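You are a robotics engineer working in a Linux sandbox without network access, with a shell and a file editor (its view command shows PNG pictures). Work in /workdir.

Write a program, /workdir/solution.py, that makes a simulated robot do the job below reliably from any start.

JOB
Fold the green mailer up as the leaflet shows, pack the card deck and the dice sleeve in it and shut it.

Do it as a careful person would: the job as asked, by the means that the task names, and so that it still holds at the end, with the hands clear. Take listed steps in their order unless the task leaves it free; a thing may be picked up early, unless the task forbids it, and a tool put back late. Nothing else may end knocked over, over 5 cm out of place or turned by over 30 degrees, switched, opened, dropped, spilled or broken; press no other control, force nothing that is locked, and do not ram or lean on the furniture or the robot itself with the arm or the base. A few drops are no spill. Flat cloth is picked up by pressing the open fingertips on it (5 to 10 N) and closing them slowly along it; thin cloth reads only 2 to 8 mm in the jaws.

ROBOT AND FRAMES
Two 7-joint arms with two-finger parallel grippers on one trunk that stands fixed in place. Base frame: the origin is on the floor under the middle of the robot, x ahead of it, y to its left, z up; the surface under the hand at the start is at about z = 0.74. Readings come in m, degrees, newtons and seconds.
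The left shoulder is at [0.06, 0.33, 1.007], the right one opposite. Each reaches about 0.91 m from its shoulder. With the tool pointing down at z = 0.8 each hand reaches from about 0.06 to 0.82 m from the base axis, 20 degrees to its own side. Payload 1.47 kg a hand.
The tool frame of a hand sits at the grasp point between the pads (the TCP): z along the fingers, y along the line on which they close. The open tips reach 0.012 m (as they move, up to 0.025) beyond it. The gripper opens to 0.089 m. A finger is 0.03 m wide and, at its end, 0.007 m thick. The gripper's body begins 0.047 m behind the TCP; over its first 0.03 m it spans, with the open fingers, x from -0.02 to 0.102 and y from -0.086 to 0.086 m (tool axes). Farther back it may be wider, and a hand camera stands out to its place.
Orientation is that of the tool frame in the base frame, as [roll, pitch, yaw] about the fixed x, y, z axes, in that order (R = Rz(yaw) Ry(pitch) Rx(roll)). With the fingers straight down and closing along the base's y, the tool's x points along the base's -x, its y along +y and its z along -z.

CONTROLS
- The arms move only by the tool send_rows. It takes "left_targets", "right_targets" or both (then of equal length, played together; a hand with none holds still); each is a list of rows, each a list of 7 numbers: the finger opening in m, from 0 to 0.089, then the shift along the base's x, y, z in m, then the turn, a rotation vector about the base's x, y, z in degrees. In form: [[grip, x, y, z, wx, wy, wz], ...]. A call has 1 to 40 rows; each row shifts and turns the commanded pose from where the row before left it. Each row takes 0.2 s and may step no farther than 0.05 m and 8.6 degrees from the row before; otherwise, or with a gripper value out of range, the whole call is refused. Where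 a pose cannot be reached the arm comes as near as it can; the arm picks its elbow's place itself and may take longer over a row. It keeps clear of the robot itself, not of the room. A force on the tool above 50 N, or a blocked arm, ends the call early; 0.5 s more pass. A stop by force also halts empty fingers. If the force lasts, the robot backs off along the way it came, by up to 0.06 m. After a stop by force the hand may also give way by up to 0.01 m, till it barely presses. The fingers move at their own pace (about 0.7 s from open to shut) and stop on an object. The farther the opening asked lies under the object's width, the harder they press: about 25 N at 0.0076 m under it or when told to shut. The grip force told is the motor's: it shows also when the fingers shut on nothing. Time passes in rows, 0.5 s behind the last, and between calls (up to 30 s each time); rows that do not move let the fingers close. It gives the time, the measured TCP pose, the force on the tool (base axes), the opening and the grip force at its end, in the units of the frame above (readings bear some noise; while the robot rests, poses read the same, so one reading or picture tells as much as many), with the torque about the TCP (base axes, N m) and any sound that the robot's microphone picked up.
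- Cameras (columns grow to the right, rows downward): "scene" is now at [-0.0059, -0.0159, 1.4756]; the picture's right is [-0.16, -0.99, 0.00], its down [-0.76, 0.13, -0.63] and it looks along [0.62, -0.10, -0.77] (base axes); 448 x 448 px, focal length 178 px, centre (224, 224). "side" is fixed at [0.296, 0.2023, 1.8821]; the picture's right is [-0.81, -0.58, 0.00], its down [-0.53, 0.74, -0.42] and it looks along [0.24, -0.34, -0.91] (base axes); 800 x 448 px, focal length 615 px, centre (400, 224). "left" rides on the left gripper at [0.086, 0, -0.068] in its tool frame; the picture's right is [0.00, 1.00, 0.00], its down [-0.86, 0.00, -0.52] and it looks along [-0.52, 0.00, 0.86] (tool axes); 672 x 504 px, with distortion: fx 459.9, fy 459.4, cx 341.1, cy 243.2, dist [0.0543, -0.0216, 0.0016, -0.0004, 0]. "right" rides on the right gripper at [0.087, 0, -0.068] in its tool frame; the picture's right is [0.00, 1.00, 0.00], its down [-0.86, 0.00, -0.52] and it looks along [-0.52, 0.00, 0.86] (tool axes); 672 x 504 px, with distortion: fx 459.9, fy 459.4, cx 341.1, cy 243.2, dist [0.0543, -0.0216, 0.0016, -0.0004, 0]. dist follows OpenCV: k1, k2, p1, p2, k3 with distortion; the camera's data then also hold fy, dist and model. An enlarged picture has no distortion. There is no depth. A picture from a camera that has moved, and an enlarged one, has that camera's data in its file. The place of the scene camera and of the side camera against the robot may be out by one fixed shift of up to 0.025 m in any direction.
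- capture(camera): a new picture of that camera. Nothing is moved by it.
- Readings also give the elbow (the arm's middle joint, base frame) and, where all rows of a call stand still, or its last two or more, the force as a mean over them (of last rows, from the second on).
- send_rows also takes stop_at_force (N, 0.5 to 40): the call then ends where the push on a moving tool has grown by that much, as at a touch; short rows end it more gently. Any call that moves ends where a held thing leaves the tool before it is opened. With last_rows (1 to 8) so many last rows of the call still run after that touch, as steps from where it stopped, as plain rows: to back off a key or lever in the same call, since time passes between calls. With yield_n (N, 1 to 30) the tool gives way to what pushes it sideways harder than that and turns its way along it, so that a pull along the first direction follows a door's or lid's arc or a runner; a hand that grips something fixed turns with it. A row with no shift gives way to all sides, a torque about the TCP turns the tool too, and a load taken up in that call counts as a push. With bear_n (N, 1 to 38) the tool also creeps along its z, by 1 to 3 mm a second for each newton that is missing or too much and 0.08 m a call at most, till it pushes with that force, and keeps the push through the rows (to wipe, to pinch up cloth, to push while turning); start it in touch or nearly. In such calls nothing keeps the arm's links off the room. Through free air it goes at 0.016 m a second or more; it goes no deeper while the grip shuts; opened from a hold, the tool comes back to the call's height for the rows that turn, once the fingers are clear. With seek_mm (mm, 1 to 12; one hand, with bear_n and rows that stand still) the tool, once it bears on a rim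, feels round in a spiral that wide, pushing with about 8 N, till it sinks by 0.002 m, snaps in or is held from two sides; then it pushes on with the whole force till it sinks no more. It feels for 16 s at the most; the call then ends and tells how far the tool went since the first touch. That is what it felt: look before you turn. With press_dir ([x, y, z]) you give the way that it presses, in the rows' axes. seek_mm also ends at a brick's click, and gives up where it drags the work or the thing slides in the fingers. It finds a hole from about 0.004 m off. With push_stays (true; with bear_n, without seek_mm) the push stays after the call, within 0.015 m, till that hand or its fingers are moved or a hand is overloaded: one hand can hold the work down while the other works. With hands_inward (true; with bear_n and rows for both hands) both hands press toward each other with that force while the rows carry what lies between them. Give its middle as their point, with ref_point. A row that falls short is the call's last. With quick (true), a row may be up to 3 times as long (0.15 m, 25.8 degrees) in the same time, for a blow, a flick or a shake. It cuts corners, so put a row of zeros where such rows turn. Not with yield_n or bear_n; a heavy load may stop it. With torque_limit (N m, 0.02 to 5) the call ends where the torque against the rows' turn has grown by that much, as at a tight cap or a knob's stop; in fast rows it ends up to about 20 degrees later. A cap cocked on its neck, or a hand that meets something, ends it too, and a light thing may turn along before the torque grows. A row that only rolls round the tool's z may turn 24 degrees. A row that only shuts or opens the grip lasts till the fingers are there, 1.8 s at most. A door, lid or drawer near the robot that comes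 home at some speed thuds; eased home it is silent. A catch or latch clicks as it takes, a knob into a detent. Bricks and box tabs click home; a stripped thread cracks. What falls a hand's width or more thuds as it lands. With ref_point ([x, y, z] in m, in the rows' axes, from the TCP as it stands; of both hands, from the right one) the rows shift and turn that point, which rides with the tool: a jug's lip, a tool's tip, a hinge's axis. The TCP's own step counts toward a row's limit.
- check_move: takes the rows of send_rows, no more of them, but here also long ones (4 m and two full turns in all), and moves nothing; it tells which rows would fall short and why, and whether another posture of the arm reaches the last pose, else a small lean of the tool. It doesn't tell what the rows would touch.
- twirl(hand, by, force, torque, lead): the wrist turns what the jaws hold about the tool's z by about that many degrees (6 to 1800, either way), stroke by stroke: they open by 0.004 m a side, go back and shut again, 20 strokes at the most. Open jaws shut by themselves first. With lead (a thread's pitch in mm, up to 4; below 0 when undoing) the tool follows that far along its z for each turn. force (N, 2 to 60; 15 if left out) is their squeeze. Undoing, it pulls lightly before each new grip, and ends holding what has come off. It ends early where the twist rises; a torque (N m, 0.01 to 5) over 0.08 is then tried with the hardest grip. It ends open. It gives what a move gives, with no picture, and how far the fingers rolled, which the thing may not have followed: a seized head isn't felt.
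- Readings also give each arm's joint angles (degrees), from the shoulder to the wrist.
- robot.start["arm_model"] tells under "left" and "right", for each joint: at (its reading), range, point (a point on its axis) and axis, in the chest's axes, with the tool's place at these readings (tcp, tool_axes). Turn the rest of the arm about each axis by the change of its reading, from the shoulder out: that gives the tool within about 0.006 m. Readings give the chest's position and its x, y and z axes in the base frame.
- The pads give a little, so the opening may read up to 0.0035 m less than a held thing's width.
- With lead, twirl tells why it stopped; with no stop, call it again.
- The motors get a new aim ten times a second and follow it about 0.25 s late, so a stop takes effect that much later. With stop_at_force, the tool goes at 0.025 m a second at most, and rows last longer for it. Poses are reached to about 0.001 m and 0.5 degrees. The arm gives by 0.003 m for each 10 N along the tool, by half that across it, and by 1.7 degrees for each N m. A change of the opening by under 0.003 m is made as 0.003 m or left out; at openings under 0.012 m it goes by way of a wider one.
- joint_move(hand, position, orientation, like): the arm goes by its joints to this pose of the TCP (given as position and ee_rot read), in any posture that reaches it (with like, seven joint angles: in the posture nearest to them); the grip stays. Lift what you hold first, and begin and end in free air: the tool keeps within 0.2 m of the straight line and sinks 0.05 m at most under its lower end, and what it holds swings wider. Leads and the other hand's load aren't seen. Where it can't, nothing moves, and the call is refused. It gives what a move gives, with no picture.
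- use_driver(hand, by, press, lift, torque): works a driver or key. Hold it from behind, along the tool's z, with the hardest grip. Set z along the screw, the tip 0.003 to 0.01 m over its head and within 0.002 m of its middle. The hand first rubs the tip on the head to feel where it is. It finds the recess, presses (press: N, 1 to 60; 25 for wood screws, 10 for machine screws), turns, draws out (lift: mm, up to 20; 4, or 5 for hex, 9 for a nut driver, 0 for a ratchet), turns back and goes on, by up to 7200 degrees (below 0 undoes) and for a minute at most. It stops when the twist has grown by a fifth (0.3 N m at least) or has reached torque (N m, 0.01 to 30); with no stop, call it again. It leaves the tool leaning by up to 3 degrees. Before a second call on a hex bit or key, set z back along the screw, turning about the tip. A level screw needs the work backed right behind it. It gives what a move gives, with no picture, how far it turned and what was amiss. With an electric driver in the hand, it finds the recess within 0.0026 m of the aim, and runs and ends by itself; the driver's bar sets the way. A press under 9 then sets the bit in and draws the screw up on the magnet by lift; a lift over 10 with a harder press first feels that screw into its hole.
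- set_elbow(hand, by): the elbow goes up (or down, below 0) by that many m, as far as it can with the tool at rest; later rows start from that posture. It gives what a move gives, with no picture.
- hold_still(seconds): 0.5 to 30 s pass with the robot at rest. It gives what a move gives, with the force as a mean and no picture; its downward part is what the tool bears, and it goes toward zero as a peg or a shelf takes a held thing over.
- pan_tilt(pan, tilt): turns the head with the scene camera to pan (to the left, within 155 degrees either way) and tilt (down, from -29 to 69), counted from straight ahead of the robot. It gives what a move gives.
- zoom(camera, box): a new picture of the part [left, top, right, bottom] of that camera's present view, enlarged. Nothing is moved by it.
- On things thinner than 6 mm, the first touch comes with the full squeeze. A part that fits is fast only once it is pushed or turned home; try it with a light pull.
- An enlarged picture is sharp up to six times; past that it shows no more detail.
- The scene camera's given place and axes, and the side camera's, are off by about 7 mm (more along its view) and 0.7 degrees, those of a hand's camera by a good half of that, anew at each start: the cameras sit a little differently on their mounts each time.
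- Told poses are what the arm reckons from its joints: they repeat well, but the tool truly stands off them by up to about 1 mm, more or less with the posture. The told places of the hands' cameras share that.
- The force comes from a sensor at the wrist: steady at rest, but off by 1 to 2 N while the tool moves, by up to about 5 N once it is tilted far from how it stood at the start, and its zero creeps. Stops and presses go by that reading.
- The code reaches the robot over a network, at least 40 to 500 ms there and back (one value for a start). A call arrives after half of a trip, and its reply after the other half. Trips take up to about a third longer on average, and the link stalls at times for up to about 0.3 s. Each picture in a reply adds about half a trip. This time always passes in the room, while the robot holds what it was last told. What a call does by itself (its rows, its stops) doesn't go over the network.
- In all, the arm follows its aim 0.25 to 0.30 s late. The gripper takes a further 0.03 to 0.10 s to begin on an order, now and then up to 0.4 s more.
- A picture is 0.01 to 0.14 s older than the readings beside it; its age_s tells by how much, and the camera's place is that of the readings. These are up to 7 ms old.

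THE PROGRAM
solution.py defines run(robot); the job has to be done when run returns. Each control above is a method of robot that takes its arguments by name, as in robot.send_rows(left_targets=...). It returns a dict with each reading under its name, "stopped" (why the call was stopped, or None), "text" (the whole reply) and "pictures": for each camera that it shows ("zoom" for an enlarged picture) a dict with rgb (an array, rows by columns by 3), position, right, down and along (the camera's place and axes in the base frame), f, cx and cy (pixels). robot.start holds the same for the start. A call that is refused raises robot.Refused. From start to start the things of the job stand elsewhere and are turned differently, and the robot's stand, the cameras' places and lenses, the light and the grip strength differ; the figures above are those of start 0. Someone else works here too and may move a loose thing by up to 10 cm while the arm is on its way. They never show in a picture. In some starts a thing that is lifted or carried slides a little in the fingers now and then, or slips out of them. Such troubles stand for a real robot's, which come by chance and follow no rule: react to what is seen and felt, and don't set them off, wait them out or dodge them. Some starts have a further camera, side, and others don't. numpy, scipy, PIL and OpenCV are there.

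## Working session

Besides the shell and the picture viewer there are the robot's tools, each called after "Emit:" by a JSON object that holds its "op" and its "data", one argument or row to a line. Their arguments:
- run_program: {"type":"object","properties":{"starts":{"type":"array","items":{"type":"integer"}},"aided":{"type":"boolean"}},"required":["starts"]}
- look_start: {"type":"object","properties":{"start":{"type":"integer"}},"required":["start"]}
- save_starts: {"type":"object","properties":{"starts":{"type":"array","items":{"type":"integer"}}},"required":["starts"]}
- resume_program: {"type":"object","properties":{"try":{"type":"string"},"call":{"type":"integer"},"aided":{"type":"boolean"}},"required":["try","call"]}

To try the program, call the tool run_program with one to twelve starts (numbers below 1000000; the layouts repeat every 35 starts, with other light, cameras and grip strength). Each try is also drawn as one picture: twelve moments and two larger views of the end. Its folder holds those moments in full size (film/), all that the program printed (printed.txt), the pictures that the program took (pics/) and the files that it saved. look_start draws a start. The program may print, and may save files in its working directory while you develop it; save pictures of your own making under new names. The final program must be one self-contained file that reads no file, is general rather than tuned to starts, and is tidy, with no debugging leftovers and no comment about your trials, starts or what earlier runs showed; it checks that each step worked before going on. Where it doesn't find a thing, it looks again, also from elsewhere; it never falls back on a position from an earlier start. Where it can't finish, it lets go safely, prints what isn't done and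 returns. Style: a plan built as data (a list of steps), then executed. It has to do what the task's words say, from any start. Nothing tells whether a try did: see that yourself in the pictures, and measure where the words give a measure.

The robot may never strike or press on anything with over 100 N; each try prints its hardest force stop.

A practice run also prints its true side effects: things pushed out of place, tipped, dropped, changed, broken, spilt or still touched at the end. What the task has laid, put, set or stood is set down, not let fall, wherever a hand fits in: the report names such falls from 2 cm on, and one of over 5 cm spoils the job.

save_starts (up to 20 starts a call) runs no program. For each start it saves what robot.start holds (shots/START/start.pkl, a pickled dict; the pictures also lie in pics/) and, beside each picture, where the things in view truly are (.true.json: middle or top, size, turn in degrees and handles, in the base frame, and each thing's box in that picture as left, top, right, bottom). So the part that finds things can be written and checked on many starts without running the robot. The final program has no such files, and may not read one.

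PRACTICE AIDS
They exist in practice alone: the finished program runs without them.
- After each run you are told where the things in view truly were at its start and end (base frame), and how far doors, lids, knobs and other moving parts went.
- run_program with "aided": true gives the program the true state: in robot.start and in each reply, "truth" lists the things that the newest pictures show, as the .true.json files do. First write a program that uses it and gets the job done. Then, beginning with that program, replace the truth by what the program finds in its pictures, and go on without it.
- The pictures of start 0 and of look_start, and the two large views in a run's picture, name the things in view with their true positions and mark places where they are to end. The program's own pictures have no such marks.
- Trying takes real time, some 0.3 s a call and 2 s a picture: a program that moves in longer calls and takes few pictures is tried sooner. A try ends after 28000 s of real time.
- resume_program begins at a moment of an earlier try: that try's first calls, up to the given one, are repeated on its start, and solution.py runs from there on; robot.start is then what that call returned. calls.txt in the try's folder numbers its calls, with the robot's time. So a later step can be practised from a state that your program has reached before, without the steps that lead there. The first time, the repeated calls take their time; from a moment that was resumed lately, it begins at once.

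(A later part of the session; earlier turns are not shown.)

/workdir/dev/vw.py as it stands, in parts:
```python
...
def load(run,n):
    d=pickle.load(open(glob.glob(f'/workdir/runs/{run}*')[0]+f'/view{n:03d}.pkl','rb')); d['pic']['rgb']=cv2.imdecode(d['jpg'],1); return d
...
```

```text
truly, at the end (base frame, m): green mailer middle [0.514, 0.004, 0.741], turned -92.0 degrees; card deck middle [0.515, 0.004, 0.751], turned -92.0 degrees; green mailer inside top [0.518, 0.003, 0.742], turned -92.0 degrees; dice sleeve middle [0.5, 0.003, 0.772], turned -92.0 degrees; green mailer right wall top middle [0.51, -0.085, 0.803], turned to 89.4 degrees (shut 90.0, open 0.0); green mailer left wall top middle [0.517, 0.092, 0.803], turned to 89.1 degrees (shut 90.0, open 0.0); green mailer right outer wall middle [0.51, -0.087, 0.772], turned to 89.6 degrees (shut 90.0, open 0.0); green mailer left outer wall middle [0.518, 0.095, 0.772], turned to 89.6 degrees (shut 90.0, open 0.0); green mailer right inner wall middle [0.51, -0.083, 0.773], turned to 90.6 degrees (shut 90.0, open 0.0); green mailer left inner wall middle [0.517, 0.09, 0.773], turned to 90.9 degrees (shut 90.0, open 0.0); green mailer right back ear middle [0.54, -0.086, 0.77], turned to 89.7 degrees (shut 90.0, open 0.0); green mailer left front ear middle [0.487, 0.093, 0.771], turned to 89.5 degrees (shut 90.0, open 0.0); green mailer left lid wing middle [0.517, 0.082, 0.778], turned to 98.8 degrees (shut 90.0, open 0.0); green mailer right lid wing middle [0.511, -0.074, 0.778], turned to 103.2 degrees (shut 90.0, open 0.0); green mailer right front ear middle [0.48, -0.084, 0.771], turned to 89.6 degrees (shut 90.0, open 0.0); green mailer left back ear middle [0.547, 0.091, 0.77], turned to 89.5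 degrees (shut 90.0, open 0.0)
truly, parts that move: green mailer right inner wall turns from 90 (shut) to 0 (open) degrees: 0 at the start, 0 to 106.6 on the way, 90.6 at the end; green mailer right wall top turns from 90 (shut) to 0 (open) degrees: 0 at the start, 0 to 103.3 on the way, 89.4 at the end; green mailer right outer wall turns from 90 (shut) to 0 (open) degrees: -0 at the start, -0 to 90.4 on the way, 89.6 at the end; green mailer right front ear turns from 90 (shut) to 0 (open) degrees: -0 at the start, -9.8 to 165 on the way, 89.6 at the end; green mailer right back ear turns from 90 (shut) to 0 (open) degrees: 0 at the start, -34.6 to 155.2 on the way, 89.7 at the end; green mailer left inner wall turns from 90 (shut) to 0 (open) degrees: 0 at the start, 0 to 106.4 on the way, 90.9 at the end; green mailer left wall top turns from 90 (shut) to 0 (open) degrees: 0 at the start, 0 to 103.5 on the way, 89.1 at the end; green mailer left front ear turns from 90 (shut) to 0 (open) degrees: -0 at the start, -9.8 to 169.3 on the way, 89.5 at the end
The mailer is folded, packed and shut.

start 26: the program ran to its end; ended at 1172 s after 556 calls; force stops 0; side effects: none; picture: runs/063_start26/film.png
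truly, at the start (base frame, m): green mailer middle [0.496, -0.159, 0.741], turned -121.0 degrees; card deck middle [0.473, 0.175, 0.749], turned 60.0 degrees; green mailer inside top [0.499, -0.161, 0.742], turned -121.0 degrees; dice sleeve middle [0.698, -0.417, 0.751], turned 147.0 degrees; green mailer right inner wall middle [0.4, -0.321, 0.741], turned to 0.0 degrees (shut 90.0, open 0.0); green mailer right wall top middle [0.417, -0.293, 0.741], turned to 0.0 degrees (shut 90.0, open 0.0); green mailer right back ear middle [0.51, -0.297, 0.741], turned to 0.0 degrees (shut 90.0, open 0.0); green mailer right outer wall middle [0.434, -0.264, 0.741], turned to -0.0 degrees (shut 90.0, open 0.0); green mailer right lid wing middle [0.588, -0.336, 0.741], turned to 0.0 degrees (shut 90.0, open 0.0); green mailer right front ear middle [0.368, -0.213, 0.741], turned to -0.0 degrees (shut 90.0, open 0.0); green mailer left front ear middle [0.481, -0.02, 0.741], turned to -0.0 degrees (shut 90.0, open 0.0); green mailer back wall middle [0.569, -0.202, 0.741], turned to -0.0 degrees (shut 90.0, open 0.0); green mailer lid middle [0.64, -0.244, 0.741], turned to -0.0 degrees (shut 90.0, open 0.0); green mailer front wall middle [0.423, -0.116, 0.741], turned to 0.0 degrees (shut 90.0, open 0.0); green mailer left outer wall middle [0.558, -0.054, 0.741], turned to -0.0 degrees (shut 90.0, open 0.0); green mailer left wall top middle [0.575, -0.025, 0.741], turned to 0.0 degrees (shut 90.0, open 0.0)
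truly, at the end (base frame, m): green mailer middle [0.513, 0.003, 0.741], turned -92.0 degrees; card deck middle [0.515, 0.004, 0.751], turned -91.0 degrees; green mailer inside top [0.517, 0.003, 0.742], turned -92.0 degrees; dice sleeve middle [0.499, 0.005, 0.772], turned -92.0 degrees; green mailer left wall top middle [0.516, 0.092, 0.803], turned to 90.3 degrees (shut 90.0, open 0.0); green mailer right wall top middle [0.511, -0.086, 0.803], turned to 93.1 degrees (shut 90.0, open 0.0); green mailer left outer wall middle [0.516, 0.094, 0.772], turned to 89.6 degrees (shut 90.0, open 0.0); green mailer right outer wall middle [0.511, -0.088, 0.772], turned to 89.6 degrees (shut 90.0, open 0.0); green mailer left inner wall middle [0.516, 0.089, 0.773], turned to 89.7 degrees (shut 90.0, open 0.0); green mailer right inner wall middle [0.511, -0.083, 0.772], turned to 86.9 degrees (shut 90.0, open 0.0); green mailer left front ear middle [0.486, 0.092, 0.771], turned to 89.5 degrees (shut 90.0, open 0.0); green mailer left lid wing middle [0.516, 0.082, 0.778], turned to 99.0 degrees (shut 90.0, open 0.0); green mailer right lid wing middle [0.511, -0.074, 0.778], turned to 103.2 degrees (shut 90.0, open 0.0); green mailer right front ear middle [0.481, -0.085, 0.771], turned to 89.8 degrees (shut 90.0, open 0.0); green mailer left back ear middle [0.545, 0.091, 0.77], turned to 89.5 degrees (shut 90.0, open 0.0); green mailer lid middle [0.514, 0.003, 0.801], turned to 91.2 degrees (shut 90.0, open 0.0)
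truly, parts that move: green mailer right inner wall turns from 90 (shut) to 0 (open) degrees: 0 at the start, 0 to 106.8 on the way, 86.9 at the end; green mailer right wall top turns from 90 (shut) to 0 (open) degrees: 0 at the start, 0 to 103.3 on the way, 93.1 at the end; green mailer right back ear turns from 90 (shut) to 0 (open) degrees: 0 at the start, -35 to 156.8 on the way, 90 at the end; green mailer right outer wall turns from 90 (shut) to 0 (open) degrees: -0 at the start, -0 to 90.5 on the way, 89.6 at the end; green mailer right lid wing turns from 90 (shut) to 0 (open) degrees: 0 at the start, 0 to 172 on the way, 103.2 at the end; green mailer right front ear turns from 90 (shut) to 0 (open) degrees: -0 at the start, -10.1 to 167.6 on the way, 89.8 at the end; green mailer left front ear turns from 90 (shut) to 0 (open) degrees: -0 at the start, -10.1 to 165.9 on the way, 89.5 at the end; green mailer back wall turns from 90 (shut) to 0 (open) degrees: -0 at the start, -0.8 to 144.9 on the way, 91 at the end
The mailer is folded, packed and shut.

start 27: the program ran to its end; ended at 1265 s after 556 calls; force stops 0; side effects: none; picture: runs/063_start27/film.png
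truly, at the start (base frame, m): green mailer middle [0.466, -0.07, 0.741], turned -90.0 degrees; card deck middle [0.497, 0.328, 0.749], turned 96.0 degrees; green mailer inside top [0.47, -0.07, 0.742], turned -90.0 degrees; dice sleeve middle [0.523, -0.341, 0.751], turned 86.0 degrees; green mailer left inner wall middle [0.466, 0.118, 0.741], turned to 0.0 degrees (shut 90.0, open 0.0); green mailer left wall top middle [0.466, 0.085, 0.741], turned to 0.0 degrees (shut 90.0, open 0.0); green mailer left outer wall middle [0.466, 0.052, 0.741], turned to -0.0 degrees (shut 90.0, open 0.0); green mailer left front ear middle [0.383, 0.042, 0.741], turned to -0.0 degrees (shut 90.0, open 0.0); green mailer left back ear middle [0.549, 0.042, 0.741], turned to 0.0 degrees (shut 90.0, open 0.0); green mailer right front ear middle [0.382, -0.182, 0.741], turned to -0.0 degrees (shut 90.0, open 0.0); green mailer right inner wall middle [0.465, -0.258, 0.741], turned to 0.0 degrees (shut 90.0, open 0.0); green mailer right wall top middle [0.465, -0.225, 0.741], turned to 0.0 degrees (shut 90.0, open 0.0); green mailer right outer wall middle [0.465, -0.192, 0.741], turned to -0.0 degrees (shut 90.0, open 0.0); green mailer front wall middle [0.381, -0.07, 0.741], turned to 0.0 degrees (shut 90.0, open 0.0); green mailer left lid wing middle [0.635, 0.035, 0.741], turned to 0.0 degrees (shut 90.0, open 0.0); green mailer back wall middle [0.55, -0.07, 0.741], turned to -0.0 degrees (shut 90.0, open 0.0)
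truly, at the end (base frame, m): green mailer middle [0.513, 0.003, 0.741], turned -91.0 degrees; card deck middle [0.513, 0.0, 0.751], turned -89.0 degrees; green mailer inside top [0.517, 0.003, 0.742], turned -91.0 degrees; dice sleeve middle [0.502, 0.008, 0.772], turned 89.0 degrees; green mailer left wall top middle [0.514, 0.092, 0.803], turned to 88.3 degrees (shut 90.0, open 0.0); green mailer right wall top middle [0.512, -0.086, 0.803], turned to 88.2 degrees (shut 90.0, open 0.0); green mailer left outer wall middle [0.514, 0.094, 0.772], turned to 89.6 degrees (shut 90.0, open 0.0); green mailer right outer wall middle [0.512, -0.088, 0.772], turned to 89.6 degrees (shut 90.0, open 0.0); green mailer left inner wall middle [0.514, 0.089, 0.773], turned to 91.8 degrees (shut 90.0, open 0.0); green mailer left lid wing middle [0.514, 0.082, 0.778], turned to 99.3 degrees (shut 90.0, open 0.0); green mailer right inner wall middle [0.512, -0.083, 0.773], turned to 91.8 degrees (shut 90.0, open 0.0); green mailer left front ear middle [0.483, 0.092, 0.771], turned to 89.5 degrees (shut 90.0, open 0.0); green mailer left back ear middle [0.543, 0.091, 0.77], turned to 89.5 degrees (shut 90.0, open 0.0); green mailer right lid wing middle [0.512, -0.074, 0.778], turned to 103.2 degrees (shut 90.0, open 0.0); green mailer right front ear middle [0.482, -0.085, 0.771], turned to 89.8 degrees (shut 90.0, open 0.0); green mailer right back ear middle [0.541, -0.086, 0.77], turned to 89.9 degrees (shut 90.0, open 0.0)
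truly, parts that move: green mailer left inner wall turns from 90 (shut) to 0 (open) degrees: 0 at the start, 0 to 103.1 on the way, 91.8 at the end; green mailer left wall top turns from 90 (shut) to 0 (open) degrees: 0 at the start, 0 to 103.4 on the way, 88.3 at the end; green mailer left outer wall turns from 90 (shut) to 0 (open) degrees: -0 at the start, -0 to 90.4 on the way, 89.6 at the end; green mailer left front ear turns from 90 (shut) to 0 (open) degrees: -0 at the start, -9.8 to 166.5 on the way, 89.5 at the end; green mailer left back ear turns from 90 (shut) to 0 (open) degrees: 0 at the start, -1.2 to 155.2 on the way, 89.5 at the end; green mailer right front ear turns from 90 (shut) to 0 (open) degrees: -0 at the start, -9.8 to 166.5 on the way, 89.8 at the end; green mailer right inner wall turns from 90 (shut) to 0 (open) degrees: 0 at the start, 0 to 106.3 on the way, 91.8 at the end; green mailer right wall top turns from 90 (shut) to 0 (open) degrees: 0 at the start, 0 to 102.8 on the way, 88.2 at the end
The mailer is folded, packed and shut.

start 28: the program ran to its end; ended at 1090 s after 553 calls; force stops 0; side effects: none; picture: runs/063_start28/film.png
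truly, at the start (base frame, m): green mailer middle [0.455, 0.055, 0.741], turned -75.0 degrees; card deck middle [0.611, 0.431, 0.749], turned 84.0 degrees; green mailer inside top [0.459, 0.056, 0.742], turned -75.0 degrees; dice sleeve middle [0.498, -0.317, 0.751], turned -176.0 degrees; green mailer right inner wall middle [0.503, -0.127, 0.741], turned to 0.0 degrees (shut 90.0, open 0.0); green mailer right wall top middle [0.494, -0.095, 0.741], turned to 0.0 degrees (shut 90.0, open 0.0); green mailer right outer wall middle [0.486, -0.063, 0.741], turned to -0.0 degrees (shut 90.0, open 0.0); green mailer right front ear middle [0.403, -0.074, 0.741], turned to -0.0 degrees (shut 90.0, open 0.0); green mailer right back ear middle [0.564, -0.032, 0.741], turned to 0.0 degrees (shut 90.0, open 0.0); green mailer left wall top middle [0.416, 0.206, 0.741], turned to 0.0 degrees (shut 90.0, open 0.0); green mailer left outer wall middle [0.424, 0.174, 0.741], turned to -0.0 degrees (shut 90.0, open 0.0); green mailer left inner wall middle [0.408, 0.237, 0.741], turned to 0.0 degrees (shut 90.0, open 0.0); green mailer left front ear middle [0.347, 0.143, 0.741], turned to -0.0 degrees (shut 90.0, open 0.0); green mailer left back ear middle [0.507, 0.185, 0.741], turned to 0.0 degrees (shut 90.0, open 0.0); green mailer front wall middle [0.374, 0.034, 0.741], turned to 0.0 degrees (shut 90.0, open 0.0); green mailer back wall middle [0.537, 0.077, 0.741], turned to -0.0 degrees (shut 90.0, open 0.0)
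truly, at the end (base frame, m): green mailer middle [0.513, 0.002, 0.741], turned -92.0 degrees; card deck middle [0.518, 0.001, 0.751], turned -92.0 degrees; green mailer inside top [0.517, 0.002, 0.742], turned -92.0 degrees; green mailer right wall top middle [0.51, -0.087, 0.803], turned to 89.3 degrees (shut 90.0, open 0.0); green mailer left wall top middle [0.517, 0.09, 0.803], turned to 89.6 degrees (shut 90.0, open 0.0); green mailer right outer wall middle [0.51, -0.089, 0.772], turned to 89.6 degrees (shut 90.0, open 0.0); green mailer left outer wall middle [0.517, 0.093, 0.772], turned to 89.6 degrees (shut 90.0, open 0.0); green mailer right inner wall middle [0.51, -0.084, 0.773], turned to 90.8 degrees (shut 90.0, open 0.0); green mailer left inner wall middle [0.517, 0.088, 0.773], turned to 90.4 degrees (shut 90.0, open 0.0); green mailer left front ear middle [0.487, 0.091, 0.771], turned to 89.5 degrees (shut 90.0, open 0.0); green mailer left lid wing middle [0.516, 0.081, 0.778], turned to 98.7 degrees (shut 90.0, open 0.0); green mailer right back ear middle [0.539, -0.088, 0.77], turned to 89.8 degrees (shut 90.0, open 0.0); green mailer right lid wing middle [0.51, -0.075, 0.778], turned to 103.2 degrees (shut 90.0, open 0.0); green mailer right front ear middle [0.48, -0.086, 0.771], turned to 89.6 degrees (shut 90.0, open 0.0); green mailer left back ear middle [0.546, 0.089, 0.77], turned to 89.5 degrees (shut 90.0, open 0.0); green mailer lid middle [0.514, 0.002, 0.801], turned to 91.3 degrees (shut 90.0, open 0.0)
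truly, parts that move: green mailer right inner wall turns from 90 (shut) to 0 (open) degrees: 0 at the start, 0 to 106.9 on the way, 90.8 at the end; green mailer right wall top turns from 90 (shut) to 0 (open) degrees: 0 at the start, 0 to 103.5 on the way, 89.3 at the end; green mailer right outer wall turns from 90 (shut) to 0 (open) degrees: -0 at the start, -0 to 90.5 on the way, 89.6 at the end; green mailer right front ear turns from 90 (shut) to 0 (open) degrees: -0 at the start, -10.5 to 164.7 on the way, 89.6 at the end; green mailer right back ear turns from 90 (shut) to 0 (open) degrees: 0 at the start, -34.9 to 156.3 on the way, 89.8 at the end; green mailer left wall top turns from 90 (shut) to 0 (open) degrees: 0 at the start, 0 to 103.6 on the way, 89.6 at the end; green mailer left outer wall turns from 90 (shut) to 0 (open) degrees: -0 at the start, -0 to 90.4 on the way, 89.6 at the end; green mailer left inner wall turns from 90 (shut) to 0 (open) degrees: 0 at the start, 0 to 106.8 on the way, 90.4 at the end
Could not pack the card deck: the left hand shut to 48.8 mm and missed its hold
The mailer is folded, packed and shut.

start 29: the program ran to its end; ended at 1089 s after 590 calls; force stops 0; side effects: none; picture: runs/063_start29/film.png
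truly, at the start (base frame, m): green mailer middle [0.432, -0.028, 0.741], turned -112.0 degrees; card deck middle [0.427, 0.27, 0.749], turned 79.0 degrees; green mailer inside top [0.436, -0.03, 0.742], turned -112.0 degrees; dice sleeve middle [0.529, -0.356, 0.751], turned 55.0 degrees; green mailer left inner wall middle [0.503, 0.146, 0.741], turned to 0.0 degrees (shut 90.0, open 0.0); green mailer left wall top middle [0.491, 0.116, 0.741], turned to 0.0 degrees (shut 90.0, open 0.0); green mailer left outer wall middle [0.478, 0.085, 0.741], turned to -0.0 degrees (shut 90.0, open 0.0); green mailer left front ear middle [0.398, 0.107, 0.741], turned to -0.0 degrees (shut 90.0, open 0.0); green mailer right lid wing middle [0.549, -0.19, 0.741], turned to 0.0 degrees (shut 90.0, open 0.0); green mailer right back ear middle [0.467, -0.163, 0.741], turned to 0.0 degrees (shut 90.0, open 0.0); green mailer left back ear middle [0.551, 0.044, 0.741], turned to 0.0 degrees (shut 90.0, open 0.0); green mailer right inner wall middle [0.362, -0.202, 0.741], turned to 0.0 degrees (shut 90.0, open 0.0); green mailer right wall top middle [0.374, -0.172, 0.741], turned to 0.0 degrees (shut 90.0, open 0.0); green mailer right outer wall middle [0.387, -0.141, 0.741], turned to -0.0 degrees (shut 90.0, open 0.0); green mailer front wall middle [0.354, 0.003, 0.741], turned to 0.0 degrees (shut 90.0, open 0.0); green mailer lid middle [0.588, -0.091, 0.741], turned to -0.0 degrees (shut 90.0, open 0.0)
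truly, at the end (base frame, m): green mailer middle [0.516, 0.003, 0.741], turned -94.0 degrees; card deck middle [0.52, 0.002, 0.751], turned -95.0 degrees; green mailer inside top [0.52, 0.003, 0.742], turned -94.0 degrees; dice sleeve middle [0.504, 0.002, 0.772], turned 85.0 degrees; green mailer left wall top middle [0.522, 0.092, 0.803], turned to 89.6 degrees (shut 90.0, open 0.0); green mailer right wall top middle [0.51, -0.085, 0.803], turned to 89.9 degrees (shut 90.0, open 0.0); green mailer left outer wall middle [0.523, 0.094, 0.772], turned to 89.6 degrees (shut 90.0, open 0.0); green mailer right outer wall middle [0.51, -0.087, 0.772], turned to 89.6 degrees (shut 90.0, open 0.0); green mailer left front ear middle [0.492, 0.094, 0.771], turned to 89.5 degrees (shut 90.0, open 0.0); green mailer left inner wall middle [0.522, 0.09, 0.773], turned to 90.4 degrees (shut 90.0, open 0.0); green mailer left lid wing middle [0.522, 0.082, 0.778], turned to 98.2 degrees (shut 90.0, open 0.0); green mailer right back ear middle [0.54, -0.087, 0.77], turned to 89.5 degrees (shut 90.0, open 0.0); green mailer right inner wall middle [0.511, -0.083, 0.773], turned to 90.2 degrees (shut 90.0, open 0.0); green mailer right lid wing middle [0.511, -0.074, 0.778], turned to 103.2 degrees (shut 90.0, open 0.0); green mailer left back ear middle [0.552, 0.09, 0.77], turned to 89.5 degrees (shut 90.0, open 0.0); green mailer right front ear middle [0.48, -0.083, 0.771], turned to 89.5 degrees (shut 90.0, open 0.0)
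truly, parts that move: green mailer left inner wall turns from 90 (shut) to 0 (open) degrees: 0 at the start, 0 to 106.4 on the way, 90.4 at the end; green mailer left wall top turns from 90 (shut) to 0 (open) degrees: 0 at the start, 0 to 103.8 on the way, 89.6 at the end; green mailer left outer wall turns from 90 (shut) to 0 (open) degrees: -0 at the start, -0 to 90.4 on the way, 89.6 at the end; green mailer left front ear turns from 90 (shut) to 0 (open) degrees: -0 at the start, -9.5 to 168 on the way, 89.5 at the end; green mailer right lid wing turns from 90 (shut) to 0 (open) degrees: 0 at the start, 0 to 172 on the way, 103.2 at the end; green mailer right back ear turns from 90 (shut) to 0 (open) degrees: 0 at the start, -34.5 to 154.9 on the way, 89.5 at the end; green mailer left back ear turns from 90 (shut) to 0 (open) degrees: 0 at the start, -1.2 to 155.3 on the way, 89.5 at the end; green mailer right inner wall turns from 90 (shut) to 0 (open) degrees: 0 at the start, 0 to 106.9 on the way, 90.2 at the end
Could not put the card deck aside: the left hand shut to 48.8 mm and missed its hold
The mailer is folded, packed and shut.
```

```bash
cd /workdir; cmp solution.py dev/final_v1.py && echo same; ls runs/063_start28 runs/063_start28/film; ls runs/063_start28/pics | tail -16; for d in runs/063*; do echo "$d: $(cat $d/printed.txt | tr '\n' '|')"; done
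```

```text
same
runs/063_start28:
calls.txt
film
film.png
pics
printed.txt
solution.py

runs/063_start28/film:
00_0s.png
01_27s.png
02_70s.png
03_104s.png
04_148s.png
05_256s.png
06_357s.png
07_562s.png
08_662s.png
09_774s.png
10_956s.png
11_1090s.png
554_left.json
554_left.png
572_left.json
572_left.png
576_right.json
576_right.png
580_left.json
580_left.png
602_left.json
602_left.png
606_right.json
606_right.png
607_left.json
607_left.png
608_right.json
608_right.png
runs/063_start20: The mailer is folded, packed and shut.|
runs/063_start21: Could not put the card deck aside: the left hand shut to 50.1 mm and missed its hold|The mailer is folded, packed and shut.|
runs/063_start22: Could not pack the card deck: the card deck slipped out|The mailer is folded, packed and shut.|
runs/063_start23: Could not pack the dice sleeve: the right hand shut to 16.0 mm and missed its hold|The mailer is folded, packed and shut.|
runs/063_start24: The mailer is folded, packed and shut.|
runs/063_start25: The mailer is folded, packed and shut.|
runs/063_start26: The mailer is folded, packed and shut.|
runs/063_start27: The mailer is folded, packed and shut.|
runs/063_start28: Could not pack the card deck: the left hand shut to 48.8 mm and missed its hold|The mailer is folded, packed and shut.|
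runs/063_start29: Could not put the card deck aside: the left hand shut to 48.8 mm and missed its hold|The mailer is folded, packed and shut.|
```

View /workdir/runs/063_start28/film.png

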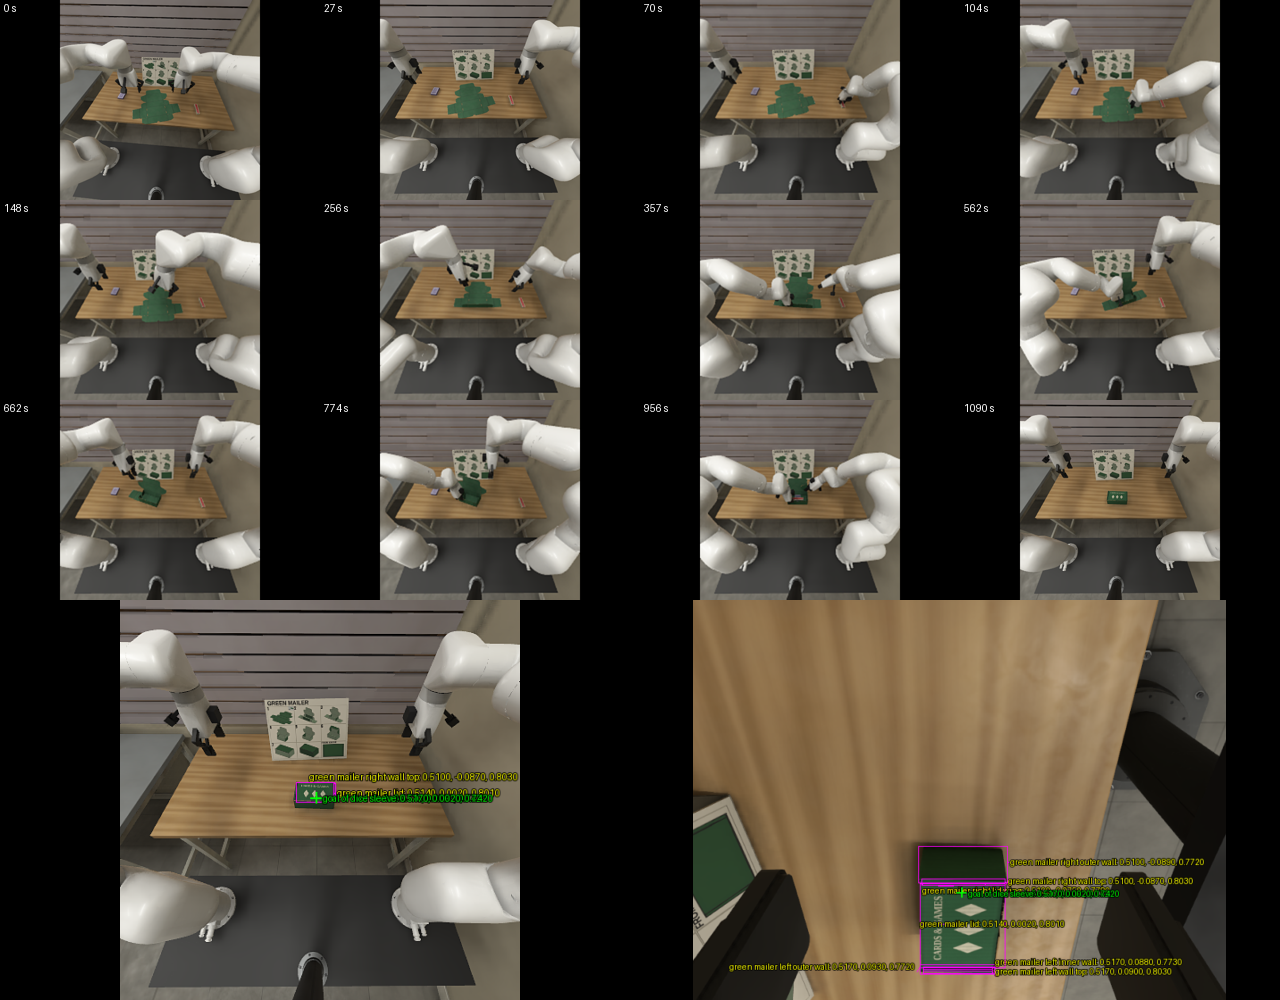

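```bash
cd /workdir && cat > dev/ends.py <<'EOF'
import sys,glob,json,numpy as np,cv2
def crop(png,centre,half=105,size=200):
    j=json.load(open(png[:-4]+'.json')); im=cv2.imread(png)
    d=np.array(centre)-np.array(j['position']); z=d@np.array(j['along'])
    u=j['cx']+j['f']*(d@np.array(j['right']))/z; v=j['cy']+j['f']*(d@np.array(j['down']))/z
    h=half*j['f']/z/1000*1.15
    M=np.array([[size/2/h,0,size/2-u*size/2/h],[0,size/2/h,size/2-v*size/2/h]])
    out=cv2.warpAffine(im,M,(size,size))
    return np.clip((out/255.)**0.7*255,0,255).astype(np.uint8)
cells=[]
for d in sorted(glob.glob('runs/'+sys.argv[1]+'*')):
    P=sorted(glob.glob(d+'/pics/*_left.png'),key=lambda p:int(p.split('/')[-1].split('_')[0]))
    R=sorted(glob.glob(d+'/pics/*_right.png'),key=lambda p:int(p.split('/')[-1].split('_')[0]))
    row=np.hstack([crop(p,(0.513,0.004,0.78)) for p in (R[-3],P[-1],R[-1])])
    cv2.putText(row,d.split('_')[-1],(4,16),0,0.55,(255,255,255),2); cells.append(row)
if len(cells)%2: cells.append(cells[0]*0)
cv2.imwrite('/tmp/ends.png',np.vstack([np.hstack(cells[i:i+2]) for i in range(0,len(cells),2)]))
EOF
python3 dev/ends.py 063
```

```text
(no output)
```

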